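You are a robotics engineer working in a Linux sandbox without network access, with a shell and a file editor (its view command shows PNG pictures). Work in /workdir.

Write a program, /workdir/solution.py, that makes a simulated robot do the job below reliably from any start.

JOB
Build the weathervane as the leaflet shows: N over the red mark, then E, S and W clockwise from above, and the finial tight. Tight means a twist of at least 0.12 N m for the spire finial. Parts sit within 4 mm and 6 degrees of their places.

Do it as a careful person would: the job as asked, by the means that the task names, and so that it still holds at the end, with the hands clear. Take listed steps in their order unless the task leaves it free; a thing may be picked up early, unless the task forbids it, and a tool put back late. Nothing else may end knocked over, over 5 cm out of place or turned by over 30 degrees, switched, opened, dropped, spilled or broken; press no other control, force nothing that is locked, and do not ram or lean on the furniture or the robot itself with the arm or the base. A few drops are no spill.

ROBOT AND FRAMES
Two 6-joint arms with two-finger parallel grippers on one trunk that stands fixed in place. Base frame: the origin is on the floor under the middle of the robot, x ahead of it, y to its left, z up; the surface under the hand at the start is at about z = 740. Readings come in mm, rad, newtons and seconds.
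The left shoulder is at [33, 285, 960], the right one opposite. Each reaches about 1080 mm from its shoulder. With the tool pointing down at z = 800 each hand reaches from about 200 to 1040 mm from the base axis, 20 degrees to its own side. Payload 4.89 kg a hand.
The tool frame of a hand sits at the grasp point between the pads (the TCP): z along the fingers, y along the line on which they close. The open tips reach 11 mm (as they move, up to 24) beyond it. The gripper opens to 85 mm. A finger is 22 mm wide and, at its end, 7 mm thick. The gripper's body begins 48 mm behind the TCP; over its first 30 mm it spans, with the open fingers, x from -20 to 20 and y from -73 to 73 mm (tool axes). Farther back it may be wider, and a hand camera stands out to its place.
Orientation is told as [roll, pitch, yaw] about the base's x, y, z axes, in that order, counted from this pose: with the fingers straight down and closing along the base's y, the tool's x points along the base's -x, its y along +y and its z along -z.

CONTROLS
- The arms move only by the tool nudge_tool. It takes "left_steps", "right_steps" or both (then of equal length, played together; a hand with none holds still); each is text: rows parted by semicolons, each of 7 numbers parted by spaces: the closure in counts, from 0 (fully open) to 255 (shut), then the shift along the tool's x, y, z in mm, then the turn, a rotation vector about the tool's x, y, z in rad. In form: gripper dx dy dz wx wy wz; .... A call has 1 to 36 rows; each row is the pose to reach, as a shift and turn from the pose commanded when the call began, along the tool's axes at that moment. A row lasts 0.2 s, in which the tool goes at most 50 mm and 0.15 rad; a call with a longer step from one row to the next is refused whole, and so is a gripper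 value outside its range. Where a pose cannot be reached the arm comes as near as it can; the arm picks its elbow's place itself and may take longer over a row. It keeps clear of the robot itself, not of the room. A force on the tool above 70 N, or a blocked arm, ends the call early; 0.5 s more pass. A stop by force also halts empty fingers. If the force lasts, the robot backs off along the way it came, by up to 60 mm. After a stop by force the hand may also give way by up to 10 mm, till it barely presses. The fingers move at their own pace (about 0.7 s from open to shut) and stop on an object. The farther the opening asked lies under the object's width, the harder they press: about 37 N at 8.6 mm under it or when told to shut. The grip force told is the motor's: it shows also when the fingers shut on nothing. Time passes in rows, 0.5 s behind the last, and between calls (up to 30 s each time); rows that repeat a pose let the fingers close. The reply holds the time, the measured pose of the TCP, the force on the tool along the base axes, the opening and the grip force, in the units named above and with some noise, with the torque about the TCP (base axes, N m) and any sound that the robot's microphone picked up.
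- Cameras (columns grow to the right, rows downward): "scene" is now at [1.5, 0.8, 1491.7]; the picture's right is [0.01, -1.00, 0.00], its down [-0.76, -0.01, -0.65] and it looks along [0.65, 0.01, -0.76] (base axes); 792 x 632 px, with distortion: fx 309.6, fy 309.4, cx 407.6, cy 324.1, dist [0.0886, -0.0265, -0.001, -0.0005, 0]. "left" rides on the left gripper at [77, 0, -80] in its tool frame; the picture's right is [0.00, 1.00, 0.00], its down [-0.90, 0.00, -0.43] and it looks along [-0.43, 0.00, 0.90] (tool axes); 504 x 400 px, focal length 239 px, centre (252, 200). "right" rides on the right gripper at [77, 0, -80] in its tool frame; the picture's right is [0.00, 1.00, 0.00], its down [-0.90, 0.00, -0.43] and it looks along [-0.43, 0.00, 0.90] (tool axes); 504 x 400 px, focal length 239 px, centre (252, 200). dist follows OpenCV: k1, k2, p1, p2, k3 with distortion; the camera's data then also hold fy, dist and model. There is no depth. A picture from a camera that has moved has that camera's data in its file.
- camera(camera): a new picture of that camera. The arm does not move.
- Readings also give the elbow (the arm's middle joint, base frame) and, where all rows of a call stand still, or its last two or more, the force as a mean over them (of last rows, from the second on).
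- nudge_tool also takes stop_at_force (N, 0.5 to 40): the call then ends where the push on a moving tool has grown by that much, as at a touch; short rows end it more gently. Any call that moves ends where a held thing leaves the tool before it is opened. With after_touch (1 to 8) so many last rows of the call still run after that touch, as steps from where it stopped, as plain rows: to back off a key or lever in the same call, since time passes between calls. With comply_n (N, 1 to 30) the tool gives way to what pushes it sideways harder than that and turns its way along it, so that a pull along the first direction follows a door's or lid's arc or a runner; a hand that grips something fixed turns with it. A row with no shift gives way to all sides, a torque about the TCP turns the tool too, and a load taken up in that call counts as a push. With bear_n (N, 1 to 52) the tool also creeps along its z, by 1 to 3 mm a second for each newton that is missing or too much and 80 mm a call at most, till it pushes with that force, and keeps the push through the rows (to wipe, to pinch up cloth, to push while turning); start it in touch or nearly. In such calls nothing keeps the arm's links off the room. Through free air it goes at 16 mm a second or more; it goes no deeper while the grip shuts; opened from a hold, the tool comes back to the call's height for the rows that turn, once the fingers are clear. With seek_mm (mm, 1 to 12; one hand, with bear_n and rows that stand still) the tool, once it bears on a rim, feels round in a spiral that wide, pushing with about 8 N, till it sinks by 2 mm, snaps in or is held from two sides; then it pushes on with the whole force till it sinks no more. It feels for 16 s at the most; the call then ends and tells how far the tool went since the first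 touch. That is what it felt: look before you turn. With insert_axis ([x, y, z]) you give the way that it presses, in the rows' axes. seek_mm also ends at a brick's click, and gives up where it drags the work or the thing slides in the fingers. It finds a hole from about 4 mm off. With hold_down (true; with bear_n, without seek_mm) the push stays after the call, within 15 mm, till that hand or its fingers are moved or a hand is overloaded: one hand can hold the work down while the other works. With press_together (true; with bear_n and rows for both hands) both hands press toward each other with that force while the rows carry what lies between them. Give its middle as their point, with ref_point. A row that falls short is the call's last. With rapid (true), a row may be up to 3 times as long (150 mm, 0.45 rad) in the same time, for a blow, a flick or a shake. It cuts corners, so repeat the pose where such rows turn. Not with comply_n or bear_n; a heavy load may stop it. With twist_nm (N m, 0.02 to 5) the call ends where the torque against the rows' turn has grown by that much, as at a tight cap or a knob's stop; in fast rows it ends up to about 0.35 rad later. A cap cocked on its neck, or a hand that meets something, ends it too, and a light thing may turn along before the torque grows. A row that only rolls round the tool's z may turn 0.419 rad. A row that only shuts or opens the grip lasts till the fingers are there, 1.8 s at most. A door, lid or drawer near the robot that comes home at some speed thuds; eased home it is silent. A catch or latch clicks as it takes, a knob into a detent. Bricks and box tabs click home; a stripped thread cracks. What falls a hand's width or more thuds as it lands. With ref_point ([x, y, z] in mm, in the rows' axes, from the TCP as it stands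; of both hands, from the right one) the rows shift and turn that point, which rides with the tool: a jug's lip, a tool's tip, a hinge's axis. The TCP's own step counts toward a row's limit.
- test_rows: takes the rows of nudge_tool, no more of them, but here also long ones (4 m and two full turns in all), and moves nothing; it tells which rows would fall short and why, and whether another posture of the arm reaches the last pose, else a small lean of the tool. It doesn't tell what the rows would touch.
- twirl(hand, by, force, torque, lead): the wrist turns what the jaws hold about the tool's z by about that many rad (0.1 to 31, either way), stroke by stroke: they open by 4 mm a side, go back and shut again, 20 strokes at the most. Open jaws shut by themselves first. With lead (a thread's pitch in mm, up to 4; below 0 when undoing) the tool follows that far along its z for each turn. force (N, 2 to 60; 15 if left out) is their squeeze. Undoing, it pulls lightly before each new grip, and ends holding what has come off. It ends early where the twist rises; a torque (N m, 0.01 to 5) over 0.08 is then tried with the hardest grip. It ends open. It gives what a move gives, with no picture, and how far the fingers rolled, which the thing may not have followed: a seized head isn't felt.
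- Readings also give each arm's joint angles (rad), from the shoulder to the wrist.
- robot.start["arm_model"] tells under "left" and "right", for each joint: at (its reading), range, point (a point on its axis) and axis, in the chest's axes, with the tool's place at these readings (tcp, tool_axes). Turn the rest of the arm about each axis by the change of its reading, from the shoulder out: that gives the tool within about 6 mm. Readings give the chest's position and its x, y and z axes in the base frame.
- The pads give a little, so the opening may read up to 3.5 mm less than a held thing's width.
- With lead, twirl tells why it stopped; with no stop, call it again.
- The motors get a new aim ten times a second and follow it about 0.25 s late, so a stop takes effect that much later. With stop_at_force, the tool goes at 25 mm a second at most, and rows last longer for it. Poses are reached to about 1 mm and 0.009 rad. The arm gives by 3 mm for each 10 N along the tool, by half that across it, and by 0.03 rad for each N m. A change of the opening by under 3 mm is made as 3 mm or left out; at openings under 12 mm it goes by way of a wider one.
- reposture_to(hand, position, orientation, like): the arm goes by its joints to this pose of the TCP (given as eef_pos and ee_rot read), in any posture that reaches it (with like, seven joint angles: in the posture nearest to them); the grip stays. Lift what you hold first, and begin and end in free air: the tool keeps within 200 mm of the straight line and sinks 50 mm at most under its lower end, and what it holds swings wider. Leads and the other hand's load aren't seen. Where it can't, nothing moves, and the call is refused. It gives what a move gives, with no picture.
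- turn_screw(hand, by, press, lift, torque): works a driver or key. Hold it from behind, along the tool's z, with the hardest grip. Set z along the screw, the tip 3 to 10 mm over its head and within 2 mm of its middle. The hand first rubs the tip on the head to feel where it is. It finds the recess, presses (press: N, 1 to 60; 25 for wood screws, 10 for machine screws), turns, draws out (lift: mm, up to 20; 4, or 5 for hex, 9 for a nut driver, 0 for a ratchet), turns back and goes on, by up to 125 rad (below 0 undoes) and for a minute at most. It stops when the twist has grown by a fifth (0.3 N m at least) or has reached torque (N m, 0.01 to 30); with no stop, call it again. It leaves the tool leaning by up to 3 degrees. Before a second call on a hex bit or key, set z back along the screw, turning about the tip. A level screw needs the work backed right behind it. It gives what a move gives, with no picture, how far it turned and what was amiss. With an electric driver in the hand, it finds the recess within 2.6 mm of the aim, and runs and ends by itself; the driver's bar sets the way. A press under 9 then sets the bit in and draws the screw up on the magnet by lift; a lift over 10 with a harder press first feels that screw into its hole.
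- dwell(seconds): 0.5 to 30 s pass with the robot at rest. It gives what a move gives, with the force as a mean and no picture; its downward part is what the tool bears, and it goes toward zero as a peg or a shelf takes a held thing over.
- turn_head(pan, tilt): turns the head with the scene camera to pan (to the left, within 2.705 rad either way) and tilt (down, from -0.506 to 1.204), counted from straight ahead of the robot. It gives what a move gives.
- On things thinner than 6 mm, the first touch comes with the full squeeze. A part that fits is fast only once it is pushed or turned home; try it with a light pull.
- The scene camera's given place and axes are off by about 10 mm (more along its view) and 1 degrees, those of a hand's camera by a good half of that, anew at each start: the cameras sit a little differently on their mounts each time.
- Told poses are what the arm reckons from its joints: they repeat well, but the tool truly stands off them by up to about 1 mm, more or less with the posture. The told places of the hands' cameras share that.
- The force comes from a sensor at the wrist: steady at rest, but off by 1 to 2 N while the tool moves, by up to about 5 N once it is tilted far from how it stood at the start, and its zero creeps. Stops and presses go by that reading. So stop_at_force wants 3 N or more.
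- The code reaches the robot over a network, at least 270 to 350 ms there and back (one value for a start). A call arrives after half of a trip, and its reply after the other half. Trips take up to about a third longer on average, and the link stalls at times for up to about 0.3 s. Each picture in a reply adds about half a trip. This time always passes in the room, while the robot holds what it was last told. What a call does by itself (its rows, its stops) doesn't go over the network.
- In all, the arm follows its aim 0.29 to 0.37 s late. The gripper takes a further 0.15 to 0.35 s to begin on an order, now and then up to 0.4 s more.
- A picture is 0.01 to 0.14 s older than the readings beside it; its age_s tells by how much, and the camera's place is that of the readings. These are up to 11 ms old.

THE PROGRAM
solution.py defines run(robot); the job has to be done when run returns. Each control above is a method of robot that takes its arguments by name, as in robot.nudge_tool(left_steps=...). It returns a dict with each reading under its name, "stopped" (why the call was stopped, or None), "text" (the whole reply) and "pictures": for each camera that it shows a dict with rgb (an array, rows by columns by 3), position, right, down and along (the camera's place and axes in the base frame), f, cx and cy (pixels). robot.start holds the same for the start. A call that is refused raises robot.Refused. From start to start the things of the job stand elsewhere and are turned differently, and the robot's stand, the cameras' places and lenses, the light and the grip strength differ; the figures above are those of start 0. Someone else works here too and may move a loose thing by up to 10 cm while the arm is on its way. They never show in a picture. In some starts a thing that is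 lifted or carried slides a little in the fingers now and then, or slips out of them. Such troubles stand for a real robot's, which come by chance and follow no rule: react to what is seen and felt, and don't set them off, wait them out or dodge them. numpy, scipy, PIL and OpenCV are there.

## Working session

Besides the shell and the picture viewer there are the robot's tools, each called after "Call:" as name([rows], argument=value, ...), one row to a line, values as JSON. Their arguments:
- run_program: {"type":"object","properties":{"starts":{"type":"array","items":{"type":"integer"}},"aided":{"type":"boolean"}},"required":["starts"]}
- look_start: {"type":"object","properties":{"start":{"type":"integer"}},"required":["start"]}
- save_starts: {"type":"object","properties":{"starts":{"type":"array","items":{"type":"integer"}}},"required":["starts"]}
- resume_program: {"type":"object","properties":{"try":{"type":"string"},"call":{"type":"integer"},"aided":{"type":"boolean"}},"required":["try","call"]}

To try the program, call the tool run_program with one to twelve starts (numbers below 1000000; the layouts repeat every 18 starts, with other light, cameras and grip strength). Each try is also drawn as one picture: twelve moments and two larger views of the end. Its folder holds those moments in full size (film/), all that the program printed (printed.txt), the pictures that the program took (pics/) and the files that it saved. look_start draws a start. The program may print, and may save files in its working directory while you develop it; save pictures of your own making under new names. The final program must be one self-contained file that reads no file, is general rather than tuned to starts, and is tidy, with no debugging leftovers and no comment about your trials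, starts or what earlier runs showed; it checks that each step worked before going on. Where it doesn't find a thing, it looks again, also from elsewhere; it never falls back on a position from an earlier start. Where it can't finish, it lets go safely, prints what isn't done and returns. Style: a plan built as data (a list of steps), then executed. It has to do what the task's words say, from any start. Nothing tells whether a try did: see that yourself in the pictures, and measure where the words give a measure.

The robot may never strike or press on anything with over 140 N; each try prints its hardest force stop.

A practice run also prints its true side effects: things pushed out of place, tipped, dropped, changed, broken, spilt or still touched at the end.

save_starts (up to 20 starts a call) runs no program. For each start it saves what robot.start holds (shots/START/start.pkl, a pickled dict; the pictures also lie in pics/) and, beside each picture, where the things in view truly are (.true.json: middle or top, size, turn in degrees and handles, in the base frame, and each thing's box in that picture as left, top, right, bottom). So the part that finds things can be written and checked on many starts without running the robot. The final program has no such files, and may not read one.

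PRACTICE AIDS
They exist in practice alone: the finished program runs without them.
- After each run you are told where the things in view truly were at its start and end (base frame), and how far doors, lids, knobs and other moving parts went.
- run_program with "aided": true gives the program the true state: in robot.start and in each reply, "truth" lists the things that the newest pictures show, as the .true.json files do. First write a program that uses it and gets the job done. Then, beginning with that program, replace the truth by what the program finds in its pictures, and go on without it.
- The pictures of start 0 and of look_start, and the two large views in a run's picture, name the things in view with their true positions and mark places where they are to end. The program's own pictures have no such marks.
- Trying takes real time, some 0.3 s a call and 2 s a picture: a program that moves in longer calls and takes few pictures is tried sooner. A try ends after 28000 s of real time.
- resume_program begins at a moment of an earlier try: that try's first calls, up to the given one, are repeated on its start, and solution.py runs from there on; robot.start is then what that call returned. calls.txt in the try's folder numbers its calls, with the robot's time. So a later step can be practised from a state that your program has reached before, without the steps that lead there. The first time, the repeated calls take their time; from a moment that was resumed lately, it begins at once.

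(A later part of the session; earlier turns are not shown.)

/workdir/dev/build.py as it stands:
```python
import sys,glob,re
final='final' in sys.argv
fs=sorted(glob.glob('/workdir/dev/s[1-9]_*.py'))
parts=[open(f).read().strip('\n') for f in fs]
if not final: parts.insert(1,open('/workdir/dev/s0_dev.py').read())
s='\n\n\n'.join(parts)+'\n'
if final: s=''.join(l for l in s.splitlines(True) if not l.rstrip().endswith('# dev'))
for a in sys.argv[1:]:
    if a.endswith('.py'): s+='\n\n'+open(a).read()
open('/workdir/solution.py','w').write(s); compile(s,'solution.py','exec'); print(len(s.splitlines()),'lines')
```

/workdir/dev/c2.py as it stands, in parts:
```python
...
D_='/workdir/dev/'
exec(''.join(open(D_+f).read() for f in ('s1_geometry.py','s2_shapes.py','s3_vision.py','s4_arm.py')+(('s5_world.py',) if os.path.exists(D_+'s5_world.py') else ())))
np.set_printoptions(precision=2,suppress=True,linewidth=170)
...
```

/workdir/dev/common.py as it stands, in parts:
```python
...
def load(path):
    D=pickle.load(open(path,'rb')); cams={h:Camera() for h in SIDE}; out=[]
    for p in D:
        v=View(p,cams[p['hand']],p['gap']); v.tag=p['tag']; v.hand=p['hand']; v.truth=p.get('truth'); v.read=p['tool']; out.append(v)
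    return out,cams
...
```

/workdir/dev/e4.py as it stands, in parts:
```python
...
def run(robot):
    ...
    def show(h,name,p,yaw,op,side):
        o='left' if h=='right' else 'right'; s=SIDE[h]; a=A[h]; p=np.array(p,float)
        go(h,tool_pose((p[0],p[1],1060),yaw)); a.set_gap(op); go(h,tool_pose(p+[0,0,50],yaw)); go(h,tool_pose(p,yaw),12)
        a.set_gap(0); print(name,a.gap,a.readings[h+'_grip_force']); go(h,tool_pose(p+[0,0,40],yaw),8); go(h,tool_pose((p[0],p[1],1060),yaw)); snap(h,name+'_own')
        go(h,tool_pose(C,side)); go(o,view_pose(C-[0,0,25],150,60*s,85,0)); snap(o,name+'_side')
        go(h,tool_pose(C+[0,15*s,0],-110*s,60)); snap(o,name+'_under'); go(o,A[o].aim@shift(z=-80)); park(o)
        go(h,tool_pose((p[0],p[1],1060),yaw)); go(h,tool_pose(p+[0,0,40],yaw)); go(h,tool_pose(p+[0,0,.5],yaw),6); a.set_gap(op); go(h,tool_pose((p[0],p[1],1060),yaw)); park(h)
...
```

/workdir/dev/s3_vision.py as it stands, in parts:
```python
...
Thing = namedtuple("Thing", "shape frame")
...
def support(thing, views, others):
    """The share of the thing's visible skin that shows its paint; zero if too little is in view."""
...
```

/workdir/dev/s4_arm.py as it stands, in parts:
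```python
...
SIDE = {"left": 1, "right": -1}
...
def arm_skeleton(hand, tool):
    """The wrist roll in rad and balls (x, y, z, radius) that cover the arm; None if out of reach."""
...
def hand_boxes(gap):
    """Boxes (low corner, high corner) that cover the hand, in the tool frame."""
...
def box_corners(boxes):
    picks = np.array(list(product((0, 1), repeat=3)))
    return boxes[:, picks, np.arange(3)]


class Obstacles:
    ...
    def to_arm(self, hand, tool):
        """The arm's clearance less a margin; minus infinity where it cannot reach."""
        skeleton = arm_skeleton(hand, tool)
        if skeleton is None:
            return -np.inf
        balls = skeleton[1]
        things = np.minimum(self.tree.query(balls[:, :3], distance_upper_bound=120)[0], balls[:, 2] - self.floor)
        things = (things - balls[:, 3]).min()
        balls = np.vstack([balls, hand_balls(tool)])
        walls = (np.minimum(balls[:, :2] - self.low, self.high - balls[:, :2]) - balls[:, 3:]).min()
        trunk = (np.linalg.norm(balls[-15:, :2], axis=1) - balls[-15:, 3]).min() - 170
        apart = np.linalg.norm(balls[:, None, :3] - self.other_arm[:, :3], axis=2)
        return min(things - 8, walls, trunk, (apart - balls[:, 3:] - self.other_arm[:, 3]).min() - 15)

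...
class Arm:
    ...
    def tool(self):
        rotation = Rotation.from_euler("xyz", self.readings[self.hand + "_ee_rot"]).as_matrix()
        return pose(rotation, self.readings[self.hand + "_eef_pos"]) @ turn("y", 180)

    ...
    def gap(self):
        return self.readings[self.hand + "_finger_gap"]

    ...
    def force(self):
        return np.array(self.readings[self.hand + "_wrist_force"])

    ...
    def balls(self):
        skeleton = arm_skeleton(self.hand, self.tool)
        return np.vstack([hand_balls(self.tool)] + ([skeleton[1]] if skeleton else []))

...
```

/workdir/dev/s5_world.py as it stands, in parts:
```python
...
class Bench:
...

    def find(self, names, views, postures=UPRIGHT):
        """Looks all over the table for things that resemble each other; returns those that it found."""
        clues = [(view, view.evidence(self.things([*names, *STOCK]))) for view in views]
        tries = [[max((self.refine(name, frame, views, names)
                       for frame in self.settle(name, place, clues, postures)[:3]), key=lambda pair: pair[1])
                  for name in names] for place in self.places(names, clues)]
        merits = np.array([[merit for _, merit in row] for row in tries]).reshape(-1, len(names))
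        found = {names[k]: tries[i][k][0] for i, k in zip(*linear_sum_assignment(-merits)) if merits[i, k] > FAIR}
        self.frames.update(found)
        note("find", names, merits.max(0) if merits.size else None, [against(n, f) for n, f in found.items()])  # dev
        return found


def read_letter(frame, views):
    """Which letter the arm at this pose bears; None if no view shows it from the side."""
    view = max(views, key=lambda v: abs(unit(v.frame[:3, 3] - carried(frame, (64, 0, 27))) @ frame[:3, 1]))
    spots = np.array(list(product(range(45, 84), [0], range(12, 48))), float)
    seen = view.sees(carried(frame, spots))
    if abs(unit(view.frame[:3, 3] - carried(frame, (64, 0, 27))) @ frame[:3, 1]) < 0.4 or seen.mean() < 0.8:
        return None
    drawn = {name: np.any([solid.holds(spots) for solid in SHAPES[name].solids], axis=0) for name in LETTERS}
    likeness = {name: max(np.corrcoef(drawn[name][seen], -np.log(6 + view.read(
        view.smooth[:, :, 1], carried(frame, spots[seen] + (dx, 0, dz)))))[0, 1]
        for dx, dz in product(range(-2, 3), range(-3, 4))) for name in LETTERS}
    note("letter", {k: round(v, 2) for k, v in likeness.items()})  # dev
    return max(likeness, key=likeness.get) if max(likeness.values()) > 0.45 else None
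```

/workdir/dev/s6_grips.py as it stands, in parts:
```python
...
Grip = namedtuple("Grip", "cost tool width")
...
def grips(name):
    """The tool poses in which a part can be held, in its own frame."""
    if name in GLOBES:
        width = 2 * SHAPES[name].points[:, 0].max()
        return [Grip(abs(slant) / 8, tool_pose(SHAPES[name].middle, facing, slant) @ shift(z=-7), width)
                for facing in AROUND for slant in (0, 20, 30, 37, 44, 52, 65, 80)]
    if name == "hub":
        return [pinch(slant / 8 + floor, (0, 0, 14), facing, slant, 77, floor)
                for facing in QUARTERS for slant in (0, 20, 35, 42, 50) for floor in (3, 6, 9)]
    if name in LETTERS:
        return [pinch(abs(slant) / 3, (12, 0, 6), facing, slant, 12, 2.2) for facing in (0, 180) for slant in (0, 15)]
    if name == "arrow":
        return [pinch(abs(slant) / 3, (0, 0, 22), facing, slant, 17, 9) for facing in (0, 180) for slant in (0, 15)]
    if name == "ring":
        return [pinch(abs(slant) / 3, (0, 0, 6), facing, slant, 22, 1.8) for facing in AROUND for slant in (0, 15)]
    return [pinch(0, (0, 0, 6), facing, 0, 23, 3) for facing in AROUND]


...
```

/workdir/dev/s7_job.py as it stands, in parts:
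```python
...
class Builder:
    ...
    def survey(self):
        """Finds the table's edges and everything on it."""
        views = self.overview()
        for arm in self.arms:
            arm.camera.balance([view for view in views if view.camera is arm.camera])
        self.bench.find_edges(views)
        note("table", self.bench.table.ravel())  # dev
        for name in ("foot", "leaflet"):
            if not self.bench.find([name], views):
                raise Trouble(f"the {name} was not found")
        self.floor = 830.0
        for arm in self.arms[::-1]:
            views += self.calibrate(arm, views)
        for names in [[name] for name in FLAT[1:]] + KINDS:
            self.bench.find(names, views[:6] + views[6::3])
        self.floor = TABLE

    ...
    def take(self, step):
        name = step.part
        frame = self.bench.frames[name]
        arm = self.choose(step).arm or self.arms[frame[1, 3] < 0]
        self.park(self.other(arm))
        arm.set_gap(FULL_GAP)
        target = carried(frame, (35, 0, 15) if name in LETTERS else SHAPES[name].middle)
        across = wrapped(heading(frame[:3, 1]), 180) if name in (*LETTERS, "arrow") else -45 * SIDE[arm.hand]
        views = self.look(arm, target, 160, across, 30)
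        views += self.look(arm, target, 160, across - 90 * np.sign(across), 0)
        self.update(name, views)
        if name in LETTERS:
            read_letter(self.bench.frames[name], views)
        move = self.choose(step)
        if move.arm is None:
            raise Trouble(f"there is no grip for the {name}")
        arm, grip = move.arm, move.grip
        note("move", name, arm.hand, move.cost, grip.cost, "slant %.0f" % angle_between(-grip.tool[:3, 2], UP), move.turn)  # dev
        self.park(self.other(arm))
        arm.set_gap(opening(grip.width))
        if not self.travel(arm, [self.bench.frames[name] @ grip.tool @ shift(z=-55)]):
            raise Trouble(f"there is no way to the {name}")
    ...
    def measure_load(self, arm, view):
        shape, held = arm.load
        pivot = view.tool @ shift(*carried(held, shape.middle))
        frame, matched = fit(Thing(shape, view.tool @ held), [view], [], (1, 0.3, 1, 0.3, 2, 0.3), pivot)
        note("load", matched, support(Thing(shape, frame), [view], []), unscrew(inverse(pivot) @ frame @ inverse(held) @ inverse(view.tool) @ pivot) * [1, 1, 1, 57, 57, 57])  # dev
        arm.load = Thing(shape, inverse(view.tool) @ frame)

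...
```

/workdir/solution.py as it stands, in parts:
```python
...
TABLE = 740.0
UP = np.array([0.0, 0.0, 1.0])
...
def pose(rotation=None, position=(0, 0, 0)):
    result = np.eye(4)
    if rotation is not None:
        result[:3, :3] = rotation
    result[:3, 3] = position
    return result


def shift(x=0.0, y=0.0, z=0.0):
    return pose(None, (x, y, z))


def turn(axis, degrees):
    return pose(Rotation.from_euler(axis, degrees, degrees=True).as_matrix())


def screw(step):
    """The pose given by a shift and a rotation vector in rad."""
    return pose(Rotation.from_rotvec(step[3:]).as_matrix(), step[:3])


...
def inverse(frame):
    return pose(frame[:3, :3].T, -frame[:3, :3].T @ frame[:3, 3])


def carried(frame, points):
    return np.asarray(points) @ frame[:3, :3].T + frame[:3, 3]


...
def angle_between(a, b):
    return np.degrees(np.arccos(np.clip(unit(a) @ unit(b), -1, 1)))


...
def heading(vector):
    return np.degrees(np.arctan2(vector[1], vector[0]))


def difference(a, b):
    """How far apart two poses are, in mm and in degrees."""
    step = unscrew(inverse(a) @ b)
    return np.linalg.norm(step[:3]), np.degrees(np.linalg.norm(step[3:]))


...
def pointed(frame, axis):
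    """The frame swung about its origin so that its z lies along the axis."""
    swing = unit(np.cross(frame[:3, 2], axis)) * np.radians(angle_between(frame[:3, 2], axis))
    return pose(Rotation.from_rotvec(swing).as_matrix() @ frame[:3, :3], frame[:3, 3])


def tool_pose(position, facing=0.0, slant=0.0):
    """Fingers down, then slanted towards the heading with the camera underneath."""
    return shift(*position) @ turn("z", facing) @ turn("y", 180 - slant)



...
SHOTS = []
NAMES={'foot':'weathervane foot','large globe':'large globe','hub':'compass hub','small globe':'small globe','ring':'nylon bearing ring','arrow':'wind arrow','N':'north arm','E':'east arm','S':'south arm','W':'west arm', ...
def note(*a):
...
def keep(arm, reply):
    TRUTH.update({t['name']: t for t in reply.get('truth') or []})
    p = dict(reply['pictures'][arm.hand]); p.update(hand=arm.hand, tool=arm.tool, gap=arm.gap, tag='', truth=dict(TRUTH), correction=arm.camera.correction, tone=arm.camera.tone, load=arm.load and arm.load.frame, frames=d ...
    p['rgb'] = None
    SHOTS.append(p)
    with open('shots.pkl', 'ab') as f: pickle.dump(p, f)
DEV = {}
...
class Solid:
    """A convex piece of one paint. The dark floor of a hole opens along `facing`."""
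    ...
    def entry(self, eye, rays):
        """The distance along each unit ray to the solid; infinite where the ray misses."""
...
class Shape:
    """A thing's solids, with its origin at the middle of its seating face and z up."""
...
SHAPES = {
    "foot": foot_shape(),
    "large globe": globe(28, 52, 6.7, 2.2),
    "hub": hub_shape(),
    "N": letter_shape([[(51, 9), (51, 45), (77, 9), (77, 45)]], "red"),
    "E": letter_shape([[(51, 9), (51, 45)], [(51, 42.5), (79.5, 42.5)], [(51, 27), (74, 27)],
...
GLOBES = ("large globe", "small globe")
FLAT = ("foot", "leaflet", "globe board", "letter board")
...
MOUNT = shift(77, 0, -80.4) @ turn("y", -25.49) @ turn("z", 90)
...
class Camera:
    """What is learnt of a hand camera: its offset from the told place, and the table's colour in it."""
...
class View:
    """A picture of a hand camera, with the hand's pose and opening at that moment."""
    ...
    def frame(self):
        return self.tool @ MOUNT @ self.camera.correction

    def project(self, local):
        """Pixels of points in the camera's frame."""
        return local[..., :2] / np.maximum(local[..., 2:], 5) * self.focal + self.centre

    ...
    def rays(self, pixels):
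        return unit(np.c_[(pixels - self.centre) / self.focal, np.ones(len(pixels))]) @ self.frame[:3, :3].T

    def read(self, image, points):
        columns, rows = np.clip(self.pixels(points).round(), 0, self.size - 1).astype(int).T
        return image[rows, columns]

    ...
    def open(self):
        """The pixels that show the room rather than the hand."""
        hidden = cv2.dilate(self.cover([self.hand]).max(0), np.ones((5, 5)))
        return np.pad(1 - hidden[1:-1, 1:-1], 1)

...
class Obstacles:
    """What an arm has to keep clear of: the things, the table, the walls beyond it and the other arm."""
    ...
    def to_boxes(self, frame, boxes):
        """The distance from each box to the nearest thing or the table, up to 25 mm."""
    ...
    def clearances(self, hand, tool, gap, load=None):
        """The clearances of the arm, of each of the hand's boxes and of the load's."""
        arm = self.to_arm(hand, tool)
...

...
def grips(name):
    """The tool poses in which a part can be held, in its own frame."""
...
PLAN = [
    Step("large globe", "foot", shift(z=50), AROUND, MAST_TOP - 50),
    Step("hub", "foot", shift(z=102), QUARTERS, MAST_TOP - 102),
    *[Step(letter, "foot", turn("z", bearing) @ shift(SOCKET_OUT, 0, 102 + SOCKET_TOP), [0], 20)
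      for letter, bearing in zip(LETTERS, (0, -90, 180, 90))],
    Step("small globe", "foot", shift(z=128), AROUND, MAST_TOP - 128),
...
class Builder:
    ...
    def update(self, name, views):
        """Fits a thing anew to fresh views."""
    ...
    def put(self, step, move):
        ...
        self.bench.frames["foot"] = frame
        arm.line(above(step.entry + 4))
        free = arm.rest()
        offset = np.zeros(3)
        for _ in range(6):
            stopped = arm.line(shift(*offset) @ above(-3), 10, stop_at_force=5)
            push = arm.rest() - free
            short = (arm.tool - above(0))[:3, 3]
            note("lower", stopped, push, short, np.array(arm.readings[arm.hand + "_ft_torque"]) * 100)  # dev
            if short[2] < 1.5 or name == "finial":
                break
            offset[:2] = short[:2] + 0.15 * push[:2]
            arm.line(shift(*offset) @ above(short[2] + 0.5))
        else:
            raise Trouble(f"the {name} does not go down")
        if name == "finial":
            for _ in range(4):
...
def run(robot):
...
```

```bash
cd /workdir/dev; python - <<'E'
s=open('s4_arm.py').read()
s=s.replace('''        things = np.minimum(self.tree.query(balls[:, :3], distance_upper_bound=120)[0], balls[:, 2] - self.floor)
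        things = (things - balls[:, 3]).min()
''','''        things = np.minimum(self.tree.query(balls[:, :3], distance_upper_bound=120)[0], balls[:, 2] - TABLE)
        things = (things - balls[:, 3]).min()
''')
open('s4_arm.py','w').write(s)
E
cat > mock.py <<'E'
"""Kinematic stand-in for the robot: python mock.py LAYOUT"""
import sys,os,json,time
L=int(sys.argv[1]); os.makedirs(f'/tmp/m{L}',exist_ok=True); os.chdir(f'/tmp/m{L}')
for f in ('log.txt','shots.pkl'):
    if os.path.exists(f): os.remove(f)
exec(open('/workdir/solution.py').read())
import glob
TT={}
for f in glob.glob(f'/workdir/shots/{L}/pics/*.true.json'):
    j=json.load(open(f)); TT.update({t['name']:t for t in (j if isinstance(j,list) else j['things'])})
def truepose(n,t):
    if n in FLAT: return shift(*t['centre'][:2],740)@turn('z',t['yaw'])
    P=SHAPES[n].points; c=(P.min(0)+P.max(0))/2
    f=shift(*t['centre'])@turn('z',t['yaw'])
    if n=='hub' and t['tilt']>3:
        b=truepose('globe board',TT['globe board']); loc=carried(inverse(b),t['centre']); d=np.array([np.sign(loc[0]),0,0]) if abs(loc[0])/102>abs(loc[1])/125 else np.array([0,np.sign(loc[1]),0]); a=np.radians(t['tilt'])
        f=pointed(f,UP*np.cos(a)+b[:3,:3]@d*np.sin(a))
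    elif n!='arrow': f=f@turn('y',t['tilt'])
    return f@shift(*-c)
def rgb(u,v,l): return np.array([130,125,105])*np.exp([l+u,l,l-v])
COLS=dict(wood=rgb(.13,.17,-.2),copper=rgb(.38,.26,-.55),brass=rgb(.13,.5,-.4),green=rgb(-.52,.05,-.4),red=rgb(1.1,0,-.9),dark=rgb(0,-.08,-1.1),white=rgb(0,-.06,.3),steel=rgb(-.06,-.1,-.45),paper=rgb(0,-.08,.3),hole=rgb(0,0,-2))
class Refused(Exception): pass
class Mock:
    Refused=Refused
    def __init__(s):
        s.start=pickle.load(open(f'/workdir/shots/{L}/start.pkl','rb')); s.r=dict(s.start); s.calls=0; s.pics=0; s.rows=0
        s.T={h:pose(Rotation.from_euler('xyz',s.r[h+'_ee_rot']).as_matrix(),s.r[h+'_eef_pos'])@turn('y',180) for h in SIDE}; s.gap={h:85. for h in SIDE}; s.held={}
        s.P={n:truepose(n,TT[k]) for n,k in NAMES.items() if k in TT}; s.hook=None
        if len(s.P)<14: print('missing',set(NAMES)-set(s.P))
        c=np.array([t['centre'] for t in TT.values()]); s.left=max(540,c[:,1].max()+130); s.back=max(1040,TT['weathervane leaflet']['centre'][0]+130)
    def reply(s,stopped=None):
        s.calls+=1
        for h in SIDE: s.r.update({h+'_eef_pos':s.T[h][:3,3].copy(),h+'_ee_rot':Rotation.from_matrix((s.T[h]@turn('y',180))[:3,:3]).as_euler('xyz'),h+'_finger_gap':s.gap[h],h+'_wrist_force':[0,0,0],h+'_ft_torque':[0,0,0],h+'_grip_force':37*(h in s.held)})
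        return dict(s.r,stopped=stopped,text=str(stopped))
    def dwell(s,**k): return s.reply()
    def twirl(s,hand,**k):
        n=s.held.pop(hand,(None,))[0]; s.gap[hand]=31; s.P['finial'][2,3]=950.4; return dict(s.reply('the twist rose'),text='the twist rose: tight')
    def nudge_tool(s,left_steps=None,right_steps=None,**k):
        h='left' if left_steps else 'right'; T0=s.T[h]; rows=[np.array(r.split(),float) for r in (left_steps or right_steps).split(';')]; s.rows+=len(rows)
        for r in rows:
            T=T0@screw(r[1:]); d,a=difference(T,s.T[h]); assert d<=50.01 and a<=8.6,(d,a); assert arm_skeleton(h,T),'reach'
            g=85*(1-r[0]/255)
            if h in s.held and g>s.gap[h]: del s.held[h]
            if h not in s.held:
                s.gap[h]=g
                if g<1:
                    for n,f in s.P.items():
                        if n in FLAT: continue
                        q=carried(inverse(T)@f,SHAPES[n].surface); q=q[(abs(q[:,0])<11)&(abs(q[:,1])<45)&(q[:,2]>-15)&(q[:,2]<22)]
                        if len(q): s.held[h]=(n,inverse(T)@f); s.gap[h]=np.ptp(q[:,1])
            s.T[h]=T
            if h in s.held:
                n,f=s.held[h]; s.P[n]=T@f
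                st=[p for p in PLAN if p.part==n][0]; seat=s.P['foot']@st.place@shift(z=7*(n=='finial')); d=(s.P[n]-seat)[:3,3]
                if np.hypot(*d[:2])>5: d=np.array([0,0,carried(s.P[n],SHAPES[n].points)[:,2].min()-738])
                if d[2]<0: s.T[h]=shift(z=-d[2])@T; s.P[n]=s.T[h]@f; return s.reply('touch')
            if s.hook: s.hook(s,h)
        return s.reply()
    def camera(s,camera):
        s.pics+=1; F=s.T[camera]@MOUNT; p=dict(rgb=np.zeros((400,504,3)),position=F[:3,3],right=F[:3,0],down=F[:3,1],along=F[:3,2],f=238.7,cx=252,cy=200)
        c=Camera(); c.correction=screw(np.array([2,-3,5,.005,-.004,.003])); v=View(p,c,s.T[camera][:3,3],s.gap[camera]); px=np.stack(np.meshgrid(np.arange(504),np.arange(400)),2); rays=v.rays(px.reshape(-1,2)).reshape(400,504,3); eye=v.frame[:3,3]
        g=eye+rays*((740-eye[2])/np.minimum(rays[...,2:],-1e-3)); on=(g[...,0]<s.back)&(g[...,0]>s.back-850)&(g[...,1]<s.left)&(g[...,1]>s.left-1300)
        im=np.where(on[...,None],rgb(0,0,0),rgb(-.03,-.1,-.3)); Z=np.full((400,504),np.inf)
        hand=Shape([Solid(c,'dark') for c in box_corners(hand_boxes(s.gap[camera])[[6,7,8,11,12,13]])])
        for sh,f in [(SHAPES[n],f) for n,f in s.P.items()]+[(hand,s.T[camera])]:
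            e=carried(inverse(f),eye)
            for so in sh.solids:
                l=carried(inverse(v.frame)@f,so.points)
                if l[:,2].max()<10: continue
                m=np.zeros((400,504),np.uint8); cv2.fillConvexPoly(m,cv2.convexHull(v.project(l).round().astype(np.int32)),1); m=cv2.dilate(m,np.ones((3,3)))>0
                if not m.any(): continue
                rr=rays[m]@f[:3,:3]; d=so.entry(e,rr); ok=d<Z[m]
                if not ok.any(): continue
                q=e+rr[ok]*d[ok,None]; col=np.tile(COLS[so.paint],(len(q),1))
                if so.paint=='paper': col[(q[:,0]%40<3)|(q[:,2]%40<3)]*=0.5
                i,j=np.nonzero(m); Z[i[ok],j[ok]]=d[ok]; im[i[ok],j[ok]]=col
        p['rgb']=cv2.GaussianBlur(im,(0,0),.7).clip(0,255).astype(np.uint8); cv2.imwrite('%03d.png'%(s.pics-1),p['rgb'][::-1,::-1,::-1])
        tr=[]
        for n,f in s.P.items():
            P=SHAPES[n].points; tr.append(dict(name=NAMES[n],centre=carried(f,(P.min(0)+P.max(0))/2),yaw=heading(f[:3,0]),tilt=angle_between(f[:3,2],UP)))
        return dict(pictures={camera:p},truth=tr)
m=Mock(); t=time.time()
if len(sys.argv)>2: exec(open(sys.argv[2]).read())
run(m); print(L,'calls',m.calls,'rows',m.rows,'pics',m.pics,'%.0fs'%(time.time()-t),'off',[round(float(np.linalg.norm((m.P[p.part]-m.P['foot']@p.place)[:3,3])),1) for p in PLAN])
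E
python build.py; python mock.py 5; cat /tmp/m5/log.txt | cut -c1-200 | head -60
```

```text
1291 lines
[5] table [ 250. -760. 1046.  544.]
[5] find ['foot'] [0.6] ['foot d[ 3.3 -1.4  0.5] tilt 0/0 yaw 0.2']
[5] find ['leaflet'] [0.6] ['leaflet d[ 9.2 -3.9  0.2] tilt 0/0 yaw -0.6']
[11] calibrate right 6 0.94 [ 2.  -2.8  5.   0.3 -0.2  0.2] foot d[ 0.  -0.   0.1] tilt 0/0 yaw 0.0
[17] calibrate left 6 0.95 [ 2.  -2.9  5.   0.3 -0.2  0.2] foot d[0.  0.  0.1] tilt 0/0 yaw 0.0
[17] find ['leaflet'] [0.7] ['leaflet d[ 2.7 -1.   0.4] tilt 0/0 yaw -0.0']
[17] find ['globe board'] [0.8] ['globe board d[-0. -0.  0.] tilt 0/0 yaw 0.0']
[17] find ['letter board'] [0.8] ['letter board d[-0. -0.  0.] tilt 0/0 yaw 0.0']
[17] find ['arrow'] [0.8] ['arrow d[ 0.  -0.1  0.1] tilt 0/0 yaw -0.0']
[17] find ['N', 'E', 'S', 'W'] [0.7 0.8 0.7 0.8] ['S d[-24.  123.1   0.1] tilt 2/2 yaw -0.0', 'W d[ 0.  -0.   0.1] tilt 2/2 yaw -0.0', 'E d[  24.1 -122.9    0.6] tilt 2/2 yaw 0.6', 'N d[ 0.  -0.   0.1
[17] find ['hub'] [0.8] ['hub d[-0. -0. -0.] tilt 0/0 yaw -0.0']
[17] find ['large globe'] [1.] ['large globe d[ 0.  -0.1  0.1] tilt 0/0 yaw 0.0']
[17] find ['small globe'] [0.9] ['small globe d[-0. -0.  0.] tilt 1/0 yaw 0.0']
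[17] find ['finial'] [0.9] ['finial d[ 0.  -0.   0.1] tilt 0/0 yaw 0.0']
[17] find ['ring'] [1.] ['ring d[ 0.  0. -0.] tilt 2/0 yaw 0.0']
[19] update 0.84 [0.3 1.7] large globe d[0.  0.  0.1] tilt 0/0 yaw 0.0
[19] move large globe left 13.82 5.50 slant 44 345
[20] update 0.87 [0.1 0.3] large globe d[0.  0.  0.1] tilt 0/0 yaw 0.0
[20] gap 55.71 [ 0.  0.  0.  0.  0. -0.] [0 0 0]
[21] load 1.00 0.99 [-0.1  0.  -0.  -0.  -0.  -0. ]
[22] load 1.00 0.99 [-0.  0.  0. -0. -0. -0.]
[22] foot 0.95 [-0.  0.  0.] foot d[-0.   0.   0.1] tilt 0/0 yaw 0.0
[22] left stop touch [-2.1 -0.  -2.2] [0 0 0]
[22] lower touch [0 0 0] [-0.  0.  0.] [0 0 0]
[23] update 0.98 [0.6 1.2] large globe d[-0.  -0.   0.1] tilt 1/0 yaw 0.0
[25] update 0.93 [0.1 0.3] hub d[-0.   0.   0.1] tilt 0/0 yaw -0.0
[25] move hub left 20.77 13.38 slant 35 90
[26] update 0.88 [0.  0.2] hub d[-0.  0.  0.] tilt 0/0 yaw -0.0
[26] gap 77.00 [ 0.  0.  0.  0. -0.  0.] [0 0 0]
[27] load 1.00 0.88 [-0.  -0.  -0.  -0.1  0.4  0. ]
[28] load 0.99 0.87 [-0.  0.  0. -0.  0.  0.]
[28] foot 0.93 [ 0.  -0.1 -0. ] foot d[ 0.  -0.1  0.1] tilt 0/0 yaw -0.0
[28] left stop touch [-1.7 -0.  -2.4] [0 0 0]
[28] lower touch [0 0 0] [ 0.  0. -0.] [0 0 0]
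[29] update 0.75 [0.2 0.4] hub d[-0.  -0.1  0. ] tilt 0/0 yaw 0.1
[31] update 0.81 [0.1 0.4] N d[-0.1  0.   0.3] tilt 2/2 yaw -0.2
[31] letter {'N': np.float64(0.91), 'E': np.float64(0.29), 'S': np.float64(0.26), 'W': np.float64(0.38)}
[31] move N right 29.24 0.00 slant 0 0
[32] update 0.80 [0.  0.1] N d[-0.   0.   0.2] tilt 2/2 yaw -0.1
[32] gap 12.07 [-0. -0. -0. -0. -0.  0.] [0 0 0]
[33] load 0.86 0.91 [-0.   0.   0.2  0.  -0.1 -0.1]
[34] load 0.62 0.44 [ 0.1  0.   0.   0.  -0.2 -0. ]
[34] foot 0.99 [0.1 0.1 0. ] foot d[0.1 0.  0.1] tilt 0/0 yaw 0.0
[34] right stop touch [ 0.   0.  -2.9] [0 0 0]
[34] lower touch [0 0 0] [-0.   0.  -0.1] [0 0 0]
[35] update 0.68 [0.4 0.4] N d[-0.   0.1  0.5] tilt 0/0 yaw 0.1
[37] update 0.71 [0.9 2.4] E d[  24.  -123.2    0.3] tilt 2/2 yaw 0.1
[37] letter {'N': np.float64(0.25), 'E': np.float64(0.52), 'S': np.float64(0.69), 'W': np.float64(0.18)}
[37] move E right 23.26 5.00 slant 15 0
[38] update 0.68 [0.2 0.3] E d[  24.  -123.2    0.3] tilt 2/2 yaw -0.0
[38] gap 12.02 [ 0. -0.  0.  0. -0. -0.] [0 0 0]
[39] load 0.72 0.87 [-0.2 -0.1  0.1  0.1 -0.1  0. ]
[40] load 0.69 0.87 [-0.  -0.1  0.1  0.  -0.1  0. ]
[40] foot 0.89 [-0.1 -0.   0. ] foot d[-0.  -0.   0.1] tilt 0/0 yaw 0.1
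[40] lower None [0 0 0] [-0. -0. -3.] [0 0 0]
[41] update 0.71 [2.2 1.5] E d[ 19.9 225.5  84.9] tilt 2/2 yaw 2.3
[43] update 0.68 [0.4 0.6] S d[ -19.8 -226.6  -82. ] tilt 2/0 yaw -2.5
[43] letter {'N': np.float64(0.25), 'E': np.float64(0.73), 'S': np.float64(0.55), 'W': np.float64(0.18)}
[43] move S right 20.89 5.00 slant 15 0
[44] update 0.66 [0.  0.2] S d[ -19.7 -226.6  -82.1] tilt 2/0 yaw -2.3Traceback (most recent call last):
  File "/workdir/dev/mock.py", line 84, in <module>
    run(m); print(L,'calls',m.calls,'rows',m.rows,'pics',m.pics,'%.0fs'%(time.time()-t),'off',[round(float(np.linalg.norm((m.P[p.part]-m.P['foot']@p.place)[:3,3])),1) for p in PLAN])
    ~~~^^^
  File "<string>", line 1287, in run
  File "<string>", line 1194, in take
TypeError: list indices must be integers or slices, not numpy.bool
```

```bash
cd /workdir/dev; python - <<'E'
s=open('s7_job.py').read()
s=s.replace("self.arms[frame[1, 3] < 0]","self.arms[int(frame[1, 3] < 0)]")
s=s.replace('''            read_letter(self.bench.frames[name], views)
''','''            letter, frames = read_letter(self.bench.frames[name], views), self.bench.frames
            if letter and letter != name:
                frames[name], frames[letter] = frames[letter], frames[name]
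                return self.take(step)
''')
s=s.replace("[view], [], (1, 0.3, 1, 0.3, 2, 0.3), pivot)","[view], self.bench.things(), (1, 0.3, 1, 0.3, 2, 0.3), pivot)").replace("support(Thing(shape, frame), [view], [])","support(Thing(shape, frame), [view], self.bench.things())")
open('s7_job.py','w').write(s)
s=open('s5_world.py').read()
s=s.replace('{k: round(v, 2) for k, v in likeness.items()}','(100 * np.array(list(likeness.values()))).astype(int)')
open('s5_world.py','w').write(s)
E
python build.py; python mock.py 5; grep -E "move|no way" /tmp/m5/log.txt | cut -c1-200; tail -5 /tmp/m5/log.txt
```

```text
1294 lines
Not done: there is no grip for the small globe
5 calls 126 rows 802 pics 58 46s off [0.1, 0.3, 0.3, 0.1, 0.2, 0.3, 216.6, 340.5, 391.9, 290.5]
[19] move large globe left 13.82 5.50 slant 44 345
[25] move hub left 20.77 13.38 slant 35 90
[31] move N right 29.24 0.00 slant 0 0
[39] move E right 22.37 5.00 slant 15 0
[45] move S right 22.13 5.00 slant 15 0
[51] move W right 27.08 5.00 slant 15 0
[54] foot 0.93 [ 0.1 -0.2 -0. ] foot d[ 0.  -0.2  0.1] tilt 0/0 yaw -0.0
[54] right stop touch [-0.9 -0.  -3.2] [0 0 0]
[54] lower touch [0 0 0] [0.  0.  0.3] [0 0 0]
[55] update 0.87 [0.6 0.4] W d[ 0.  -0.1  0.3] tilt 0/0 yaw 0.1
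[57] update 0.84 [0.2 0.7] small globe d[0.  0.  0.1] tilt 0/0 yaw 0.0
```

```bash
cd /tmp; cat > t2.py <<'E'
exec(open('/workdir/solution.py').read())
F=shift(600,0,740); things=[Thing(SHAPES['foot'],F)]
for st in PLAN:
    O=Obstacles(things,np.array([[250,-700],[1200,700.]]),740,np.zeros((1,4)))
    if st.part in GLOBES:
        w=grips(st.part)[0].width
        for back in (7,11,14):
            for sl in (15,20,25,30,35,40,45,50,60,80):
                r=[]
                for f in (0,15,30,45):
                    T=F@st.place@tool_pose(SHAPES[st.part].middle,f,sl)@shift(z=-back)
                    c=np.min([O.to_boxes(t,hand_boxes(g)) for t,g in ((T,w),(T,w+8),(T@shift(z=-25),w+8),(shift(z=15)@T,w),(shift(z=30)@T,w))],axis=0); r.append('%.1f(%d)'%(c.min(),c.argmin()))
                print(st.part,back,sl,*r)
    things.append(Thing(SHAPES[st.part],F@st.place))
E
python t2.py | grep -v "0.0(.*0.0(.*0.0(.*0.0("
```

```text
large globe 7 35 3.1(3) 3.1(3) 3.2(3) 3.1(3)
large globe 7 40 12.0(3) 12.0(3) 12.1(3) 12.0(3)
large globe 7 45 18.2(10) 17.5(11) 15.3(11) 14.4(6)
large globe 7 50 18.5(6) 17.3(11) 15.1(11) 14.7(6)
large globe 7 60 18.9(6) 17.1(11) 15.4(11) 15.8(6)
large globe 7 80 0.7(4) 0.7(4) 0.7(4) 0.7(4)
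large globe 11 35 5.5(3) 5.4(3) 5.6(3) 5.4(3)
large globe 11 40 14.5(3) 14.5(3) 14.7(3) 14.6(3)
large globe 11 45 20.0(10) 19.1(6) 17.1(6) 16.6(11)
large globe 11 50 20.1(6) 19.2(6) 17.2(6) 16.4(11)
large globe 11 60 20.1(6) 19.1(11) 17.1(11) 16.6(11)
large globe 11 80 1.4(4) 1.4(4) 1.4(4) 1.4(4)
large globe 14 35 7.1(3) 7.1(3) 7.3(3) 7.1(3)
large globe 14 40 16.5(3) 16.5(3) 16.7(3) 16.5(3)
large globe 14 45 21.5(10) 20.1(6) 18.5(6) 18.6(11)
large globe 14 50 21.3(6) 20.1(6) 18.3(6) 18.2(6)
large globe 14 60 21.1(6) 20.2(6) 18.3(6) 17.7(11)
large globe 14 80 1.9(4) 1.9(4) 1.9(4) 1.9(4)
small globe 7 25 0.0(6) 0.0(6) 0.0(6) 1.3(0)
small globe 7 30 0.0(6) 0.0(6) 0.0(6) 2.9(6)
small globe 7 35 0.0(6) 0.0(6) 0.0(6) 3.4(6)
small globe 7 40 0.0(6) 0.0(6) 0.0(6) 3.8(6)
small globe 7 45 0.0(4) 0.0(6) 0.0(6) 4.1(6)
small globe 11 25 0.0(6) 0.0(11) 1.6(11) 3.0(0)
small globe 11 30 0.0(6) 0.0(11) 2.2(11) 6.9(6)
small globe 11 35 0.0(6) 0.0(11) 2.7(11) 7.4(6)
small globe 11 40 0.0(6) 0.0(11) 3.1(11) 7.8(6)
small globe 11 45 0.0(6) 0.0(6) 2.7(15) 4.7(15)
small globe 11 50 0.0(6) 0.0(6) 2.2(15) 0.0(15)
small globe 14 25 0.4(6) 1.5(11) 1.6(11) 4.1(0)
small globe 14 30 0.2(6) 0.7(11) 2.2(11) 7.9(11)
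small globe 14 35 0.3(6) 0.5(11) 2.7(11) 8.0(11)
small globe 14 40 0.3(6) 0.4(11) 3.1(11) 8.1(11)
small globe 14 45 0.0(11) 0.0(11) 3.4(11) 4.7(15)
small globe 14 50 0.0(6) 0.0(11) 3.5(11) 0.0(15)
```

```bash
cd /workdir/dev; python - <<'E'
s=open('s6_grips.py').read()
s=s.replace('''        width = 2 * SHAPES[name].points[:, 0].max()
        return [Grip(abs(slant) / 8, tool_pose(SHAPES[name].middle, facing, slant) @ shift(z=-7), width)
''','''        width, back = (56, 7) if name == "large globe" else (39, 11)
        return [Grip(abs(slant) / 8, tool_pose(SHAPES[name].middle, facing, slant) @ shift(z=-back), width)
''')
open('s6_grips.py','w').write(s)
E
python build.py; cat > /tmp/t3.py <<'E'
exec(open('/workdir/solution.py').read())
S=[];f=open('/tmp/m5/shots.pkl','rb')
try:
    while 1: S.append(pickle.load(f))
except EOFError: pass
fr=S[-1]['frames']; st=PLAN[6]
O=Obstacles([Thing(SHAPES[n],x) for n,x in fr.items() if n!=st.part],np.array([[250,-760],[1046,544.]]),740,np.zeros((1,4)))
for f in (45,135,225,315):
    T=fr['foot']@st.place@tool_pose((0,0,18),f,35)@shift(z=-11)
    for t in (T,T@shift(z=-25),T@shift(z=-50),shift(z=50)@T,shift(z=100)@T): print(f,O.clearances('left',t,47))
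E
cd /tmp; python t3.py
```

```text
1294 lines
45 [48.7 13.6 22.6 25.  25.  25.  25.   8.1 12.4 20.6 21.5 14.9  7.6 10.6 20.6 17.6 13.5]
45 [84.8 25.  25.  25.  25.  25.  25.  17.3 20.1 25.  22.6 25.  17.4 20.1 22.7 19.1 25. ]
45 [80.5 25.  25.  25.  25.  25.  25.  23.5 25.  25.  25.  25.  23.5 25.  25.  25.  25. ]
45 [89.6 25.  25.  25.  25.  25.  25.  19.6 19.6 23.  25.  25.  19.6 19.6 23.  25.  25. ]
45 [89.6 25.  25.  25.  25.  25.  25.  24.7 25.  25.  25.  25.  24.8 25.  25.  25.  25. ]
135 [-inf]
135 [-inf]
135 [-inf]
135 [-inf]
135 [-inf]
225 [49.2 13.5 22.6 25.  25.  25.  25.   7.9 12.9 20.7 18.8 14.7  7.7 10.7 20.3 16.2 12.2]
225 [108.8  25.   25.   25.   25.   25.   25.   17.8  20.3  23.3  20.1  24.5  17.6  20.3  20.6  18.7  25. ]
225 [103.3  25.   25.   25.   25.   25.   25.   23.4  25.   25.   25.   25.   23.4  25.   25.   25.   25. ]
225 [107.5  25.   25.   25.   25.   25.   25.   19.6  19.6  23.   25.   25.   19.6  19.6  23.3  25.   25. ]
225 [101.2  25.   25.   25.   25.   25.   25.   24.7  25.   25.   25.   25.   24.9  25.   25.   25.   25. ]
315 [48.7 13.6 22.6 25.  25.  25.  25.   8.2 12.5 20.6 17.  12.9  7.7 10.7 20.7 21.6 14.9]
315 [75.1 25.  25.  25.  25.  25.  25.  17.7 20.1 20.7 18.9 25.  17.3 20.3 25.  22.7 25. ]
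315 [69.  25.  25.  25.  25.  25.  25.  23.8 25.  25.  25.  25.  23.4 25.  25.  25.  25. ]
315 [81.8 25.  25.  25.  25.  25.  25.  19.5 19.5 23.5 25.  25.  19.6 19.6 23.  25.  25. ]
315 [81.8 25.  25.  25.  25.  25.  25.  25.  25.  25.  25.  25.  24.7 25.  25.  25.  25. ]
```

```bash
cd /workdir/dev; python mock.py 5; grep -E "move|no way" /tmp/m5/log.txt | cut -c1-200; tail -5 /tmp/m5/log.txt
```

```text
5 calls 187 rows 1099 pics 80 51s off [0.1, 0.3, 0.3, 0.1, 0.2, 0.3, 0.1, 0.0, 0.1, 0.1]
[19] move large globe left 13.82 5.50 slant 44 345
[25] move hub left 20.77 13.38 slant 35 90
[31] move N right 29.24 0.00 slant 0 0
[39] move E right 22.37 5.00 slant 15 0
[45] move S right 22.13 5.00 slant 15 0
[51] move W right 27.08 5.00 slant 15 0
[57] move small globe left 32.87 3.75 slant 30 240
[63] move ring left 18.74 0.00 slant 0 30
[69] move arrow left 15.39 0.00 slant 0 0
[75] move finial right 24.99 0 slant 0 180
[78] foot 0.97 [0. 0. 0.] foot d[0.  0.  0.1] tilt 0/0 yaw 0.0
[78] right stop touch [  0.   0. -10.] [0 0 0]
[78] lower touch [0 0 0] [ 0. -0.  7.] [0 0 0]
[78] twirl the twist rose: tight
[79] update 0.94 [0.9 0.6] finial d[-0.3 -0.2  0.6] tilt 1/0 yaw 0.0
```

Call:
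run_program(starts=[5], aided=true)

```text
start 5: the program ran to its end; ended at 21 s after 14 calls; force stops 0; side effects: none; picture: runs/010_start5/film.png
truly, at the start (base frame, mm): weathervane foot middle [469.0, 27.0, 850.0], turned 13.0 degrees; large globe middle [802.0, 355.0, 766.0], turned 96.0 degrees; compass hub middle [750.0, 62.0, 753.0], turned 136.0 degrees; small globe middle [640.0, 63.0, 758.0], turned -95.0 degrees; nylon bearing ring middle [605.0, 308.0, 774.0], turned -88.0 degrees; wind arrow middle [689.0, 322.0, 793.0], turned -88.0 degrees; north arm middle [636.0, -362.0, 789.0], turned -79.0 degrees; east arm middle [465.0, -267.0, 789.0], turned -79.0 degrees; south arm middle [489.0, -390.0, 789.0], turned -79.0 degrees; west arm middle [613.0, -240.0, 789.0], turned -79.0 degrees; spire finial middle [665.0, -14.0, 762.0], turned 160.0 degrees; letter board middle [550.0, -310.0, 758.0], turned -79.0 degrees; globe board middle [595.0, 300.0, 766.0], turned -88.0 degrees; weathervane leaflet middle [900.0, -260.0, 873.0], turned -102.0 degrees
truly, at the end (base frame, mm): weathervane foot middle [469.0, 27.0, 850.0], turned 13.0 degrees; large globe middle [802.0, 355.0, 766.0], turned 96.0 degrees; compass hub middle [750.0, 62.0, 753.0], turned 136.0 degrees; small globe middle [640.0, 63.0, 758.0], turned -95.0 degrees; nylon bearing ring middle [605.0, 308.0, 774.0], turned -88.0 degrees; wind arrow middle [689.0, 322.0, 793.0], turned -88.0 degrees; north arm middle [636.0, -362.0, 789.0], turned -79.0 degrees; east arm middle [465.0, -267.0, 789.0], turned -79.0 degrees; south arm middle [489.0, -390.0, 789.0], turned -79.0 degrees; west arm middle [613.0, -240.0, 789.0], turned -79.0 degrees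; spire finial middle [665.0, -14.0, 762.0], turned 160.0 degrees; weathervane leaflet middle [900.0, -260.0, 873.0], turned -102.0 degrees; letter board middle [550.0, -310.0, 758.0], turned -79.0 degrees
Not done: the foot was not found
```

```bash
cd /workdir/runs; d=$(ls -d * | tail -1); cut -c1-900 $d/log.txt
```

```text
[5] table [ 250. -660. 1070.  656.]
[5] find ['foot'] [0.2] []
```

```bash
cd /workdir/dev; sed -i 's/def find(self, names, views, postures=UPRIGHT):/def find(self, names, views, postures=UPRIGHT, least=FAIR):/; s/merits\[i, k\] > FAIR}/merits[i, k] > least}/' s5_world.py; sed -i 's/if not self.bench.find(\[name\], views):/if not self.bench.find([name], views, least=0.05):/' s7_job.py; python build.py
```

```text
1294 lines
```

Call:
run_program(starts=[5], aided=true)

```text
start 5: the program ran to its end; ended at 206 s after 95 calls; force stops 0; side effects: none; picture: runs/011_start5/film.png
truly, at the start (base frame, mm): weathervane foot middle [469.0, 27.0, 850.0], turned 13.0 degrees; large globe middle [802.0, 355.0, 766.0], turned 96.0 degrees; compass hub middle [750.0, 62.0, 753.0], turned 136.0 degrees; small globe middle [640.0, 63.0, 758.0], turned -95.0 degrees; nylon bearing ring middle [605.0, 308.0, 774.0], turned -88.0 degrees; wind arrow middle [689.0, 322.0, 793.0], turned -88.0 degrees; north arm middle [636.0, -362.0, 789.0], turned -79.0 degrees; east arm middle [465.0, -267.0, 789.0], turned -79.0 degrees; south arm middle [489.0, -390.0, 789.0], turned -79.0 degrees; west arm middle [613.0, -240.0, 789.0], turned -79.0 degrees; spire finial middle [665.0, -14.0, 762.0], turned 160.0 degrees; letter board middle [550.0, -310.0, 758.0], turned -79.0 degrees; globe board middle [595.0, 300.0, 766.0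], turned -88.0 degrees; weathervane leaflet middle [900.0, -260.0, 873.0], turned -102.0 degrees
truly, at the end (base frame, mm): weathervane foot middle [469.0, 27.0, 850.0], turned 13.0 degrees; large globe middle [469.0, 27.0, 816.0], turned 92.0 degrees; compass hub middle [469.0, 27.0, 855.0], turned 103.0 degrees; small globe middle [640.0, 63.0, 758.0], turned -95.0 degrees; nylon bearing ring middle [605.0, 308.0, 774.0], turned -88.0 degrees; wind arrow middle [689.0, 321.0, 793.0], turned -84.0 degrees; north arm middle [637.0, -354.0, 782.0], turned -79.0 degrees; east arm middle [465.0, -267.0, 789.0], turned -79.0 degrees; south arm middle [489.0, -390.0, 789.0], turned -79.0 degrees; west arm middle [613.0, -240.0, 789.0], turned -79.0 degrees; spire finial middle [665.0, -14.0, 762.0], turned 160.0 degrees; letter board middle [550.0, -310.0, 758.0], turned -79.0 degrees; weathervane leaflet middle [900.0, -260.0, 873.0], turned -102.0 degrees
Not done: the N did not come up
```

```bash
cd /workdir/runs; d=$(ls -d * | tail -1); cut -c1-900 $d/log.txt
```

```text
[5] table [ 250. -660. 1070.  656.]
[5] find ['foot'] [0.3] ['foot d[-7.2  7.9 -0.3] tilt 0/0 yaw 0.3']
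[5] find ['leaflet'] [0.4] ['leaflet d[ 0.3 -2.5 -0.6] tilt 0/0 yaw 0.3']
[11] calibrate right 6 0.90 [ 1.3 -1.5 -9.7 -0.4  0.4 -0.1] foot d[ 0.2  1.5 -0. ] tilt 0/0 yaw 0.4
[17] calibrate left 6 0.92 [-2.1  3.   1.1 -0.3 -0.4 -0.7] foot d[ 0.2  0.4 -0.2] tilt 0/0 yaw 0.3
[17] find ['leaflet'] [0.5] ['leaflet d[ 2.5  0.3 -0.4] tilt 0/0 yaw 0.4']
[17] find ['globe board'] [0.8] ['globe board d[ 0.1  0.7 -6.9] tilt 0/0 yaw -179.7']
[17] find ['letter board'] [0.7] ['letter board d[0.2 0.4 0. ] tilt 0/0 yaw 0.1']
[17] find ['arrow'] [0.] []
[17] find ['N', 'E', 'S', 'W'] [0.5 0.5 0.5 0.6] ['E d[ 0.5  0.5 -0.1] tilt 2/2 yaw 0.5', 'W d[-0.1  0.7 -0.2] tilt 2/2 yaw 0.4', 'S d[ 0.5  0.3 -0.7] tilt 3/2 yaw -0.3', 'N d[0.5 1.5 1. ] tilt 2/2 yaw 0.2']
[17] find ['hub'] [0.6] ['hub d[-0.   0.8  1.2] tilt 0/0 yaw 0.2']
[17] find ['large globe'] [0.8] ['large globe d[-0.4  0.9  0.5] tilt 2/0 yaw 0.0']
[17] find ['small globe'] [0.8] ['small globe d[0.1 0.7 0.4] tilt 4/0 yaw 0.0']
[17] find ['finial'] [0.8] ['finial d[-0.1  0.8  1.3] tilt 1/0 yaw 0.0']
[17] find ['ring'] [0.7] ['ring d[-0.7 -0.2  1.4] tilt 7/0 yaw 0.0']
[19] update 0.90 [1.5 2.4] large globe d[-0.   0.5 -0.3] tilt 4/0 yaw 0.0
[19] move large globe left 12.22 5.50 slant 44 60
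[20] update 0.90 [0.9 2.1] large globe d[-0.   0.5 -0. ] tilt 2/0 yaw 0.0
[20] gap 54.30 [-0.1 -0.1  0.3 -0.   0.1 -0.2] [-1.6  1.4 -0.4]
[21] load 0.82 0.89 [-0.2 -0.  -0.2  0.   0.4 -0. ]
[22] load 0.83 0.90 [ 0. -0. -0. -0. -0.  0.]
[22] foot 0.83 [-0.2  0.2 -0. ] foot d[-0.1  0.6 -0.2] tilt 0/0 yaw 0.3
[22] left stop .29, -0.3]
left_elbow: [272.8, 322.1, 1314.1]
right_eef_pos: [450.6, -460.5, 1180.2]
right_ee_rot: [0.002, 0.0, 0.002]
right_wrist_force: [0.0, 0.1, -0.5]
right_ft_torque: [-0.01, 0.02, 0.0]
right_finger_gap: 85.3
right_grip_force: 0.0
right_joint angles: [-0.452, -0.284, 0.0, 1.716, 1.431, 1.569, -0.454]
right_elbow: [-43.8, -362.1, 1368.1]
left joints allow a turn about the tool's z of: [2.618, -3.316]
chest position: [0.1, -0.1, 960.0]
chest axes: [[1.0, 0.0, 0.0], [0.0, 1.0, 0.0], [0.0, 0.0, 1.0]]
head pan, tilt: [-0.042, 0.909]
stopped in row 19 (left hand): the force on the tool changed by as much as was asked; the commanded pose now lies on the row's line, as far along as the tool got [-2.6 -0.4 -2.3] [-1.5  1.3 -0.9]
[22] lower stopped in row 19 (left hand): the force on the tool changed by as much as was asked; the commanded pose now lies on the row's line, as far along as the tool got [-2.8  3.   3.6] [-0.  -0.6  0.5] [-17. -28.   8.]
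[23] update 0.67 [0.6 1.3] large globe d[ 0.1 -0.2  0.6] tilt 1/0 yaw 0.0
[25] update 0.75 [0.4 1.2] hub d[-0.3  0.6  1.3] tilt 1/0 yaw 0.2
[25] move hub left 20.76 13.38 slant 35 90
[26] update 0.78 [1.1 0.4] hub d[-0.4  0.5  1.1] tilt 0/0 yaw 0.2
[26] gap 77.20 [-0.2  0.1 -0.   0.1 -0.1 -0.2] [-0.9  1.  -0.4]
[27] load 0.76 0.79 [-0.1  0.1 -0.8  0.  -0.3 -0. ]
[28] load 0.77 0.77 [ 0.1  0.  -0.   0.  -0.  -0. ]
[28] foot 0.79 [ 0.3  0.2 -0. ] foot d[ 0.2  0.8 -0.2] tilt 0/0 yaw 0.4
[28] left stop , -0.963]
left_elbow: [178.9, 378.0, 1365.8]
right_eef_pos: [450.6, -460.6, 1180.2]
right_ee_rot: [0.002, 0.0, 0.002]
right_wrist_force: [0.3, 0.6, -0.1]
right_ft_torque: [-0.08, 0.05, 0.01]
right_finger_gap: 85.3
right_grip_force: 0.0
right_joint angles: [-0.452, -0.284, 0.0, 1.716, 1.431, 1.569, -0.454]
right_elbow: [-43.8, -362.1, 1368.1]
left joints allow a turn about the tool's z of: [2.094, -4.014]
chest position: [0.1, -0.1, 960.0]
chest axes: [[1.0, 0.0, 0.0], [0.0, 1.0, 0.0], [0.0, 0.0, 1.0]]
head pan, tilt: [-0.042, 0.909]
stopped in row 14 (left hand): the force on the tool changed by as much as was asked; the commanded pose now lies on the row's line, as far along as the tool got [-2.1  0.1 -3.2] [-1.6  1.6 -0.8]
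[28] lower stopped in row 14 (left hand): the force on the tool changed by as much as was asked; the commanded pose now lies on the row's line, as far along as the tool got [ 0.1 -0.2  1.4] [0.1 0.2 0.8] [-24. -23.   7.]
[29] update 0.72 [1.6 0.2] hub d[0.1 1.6 1.4] tilt 0/0 yaw 0.3
[31] update 0.73 [1.8 1.2] N d[ 1.6  1.9 -0. ] tilt 2/2 yaw 0.3
[31] letter [89 28 27 35]
[31] move N right 33.09 5.00 slant 15 0
[32] update 0.60 [0.3 1.8] N d[1.1 1.9 0.3] tilt 2/2 yaw -0.4
[32] gap 11.90 [-0.2  0.4 -0.3 -0.   0.1 -0.2] [1.2 1.4 0.7]
[32] right stop t_joint angles: [-0.454, -0.288, 0.0, 1.721, 1.435, 1.569, -0.452]
left_elbow: [-46.2, 361.0, 1367.2]
right_eef_pos: [633.1, -341.2, 849.4]
right_ee_rot: [-0.026, -0.276, 1.766]
right_wrist_force: [1.3, 0.9, 0.3]
right_ft_torque: [-0.16, 0.22, 0.01]
right_finger_gap: 0.0
right_grip_force: 17.1
right_joint angles: [-0.211, 0.41, 0.0, 1.881, 2.206, 1.307, -1.984]
right_elbow: [227.1, -448.9, 1350.0]
right joints allow a turn about the tool's z of: [4.887, -1.047]
chest position: [0.1, -0.1, 960.0]
chest axes: [[1.0, 0.0, 0.0], [0.0, 1.0, 0.0], [0.0, 0.0, 1.0]]
head pan, tilt: [-0.042, 0.909]
stopped in row 5 (right hand): the held thing left the tool; the commanded pose is now the measured one [-0.2 -0.   0.3] [1.3 0.9 0.3]
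```

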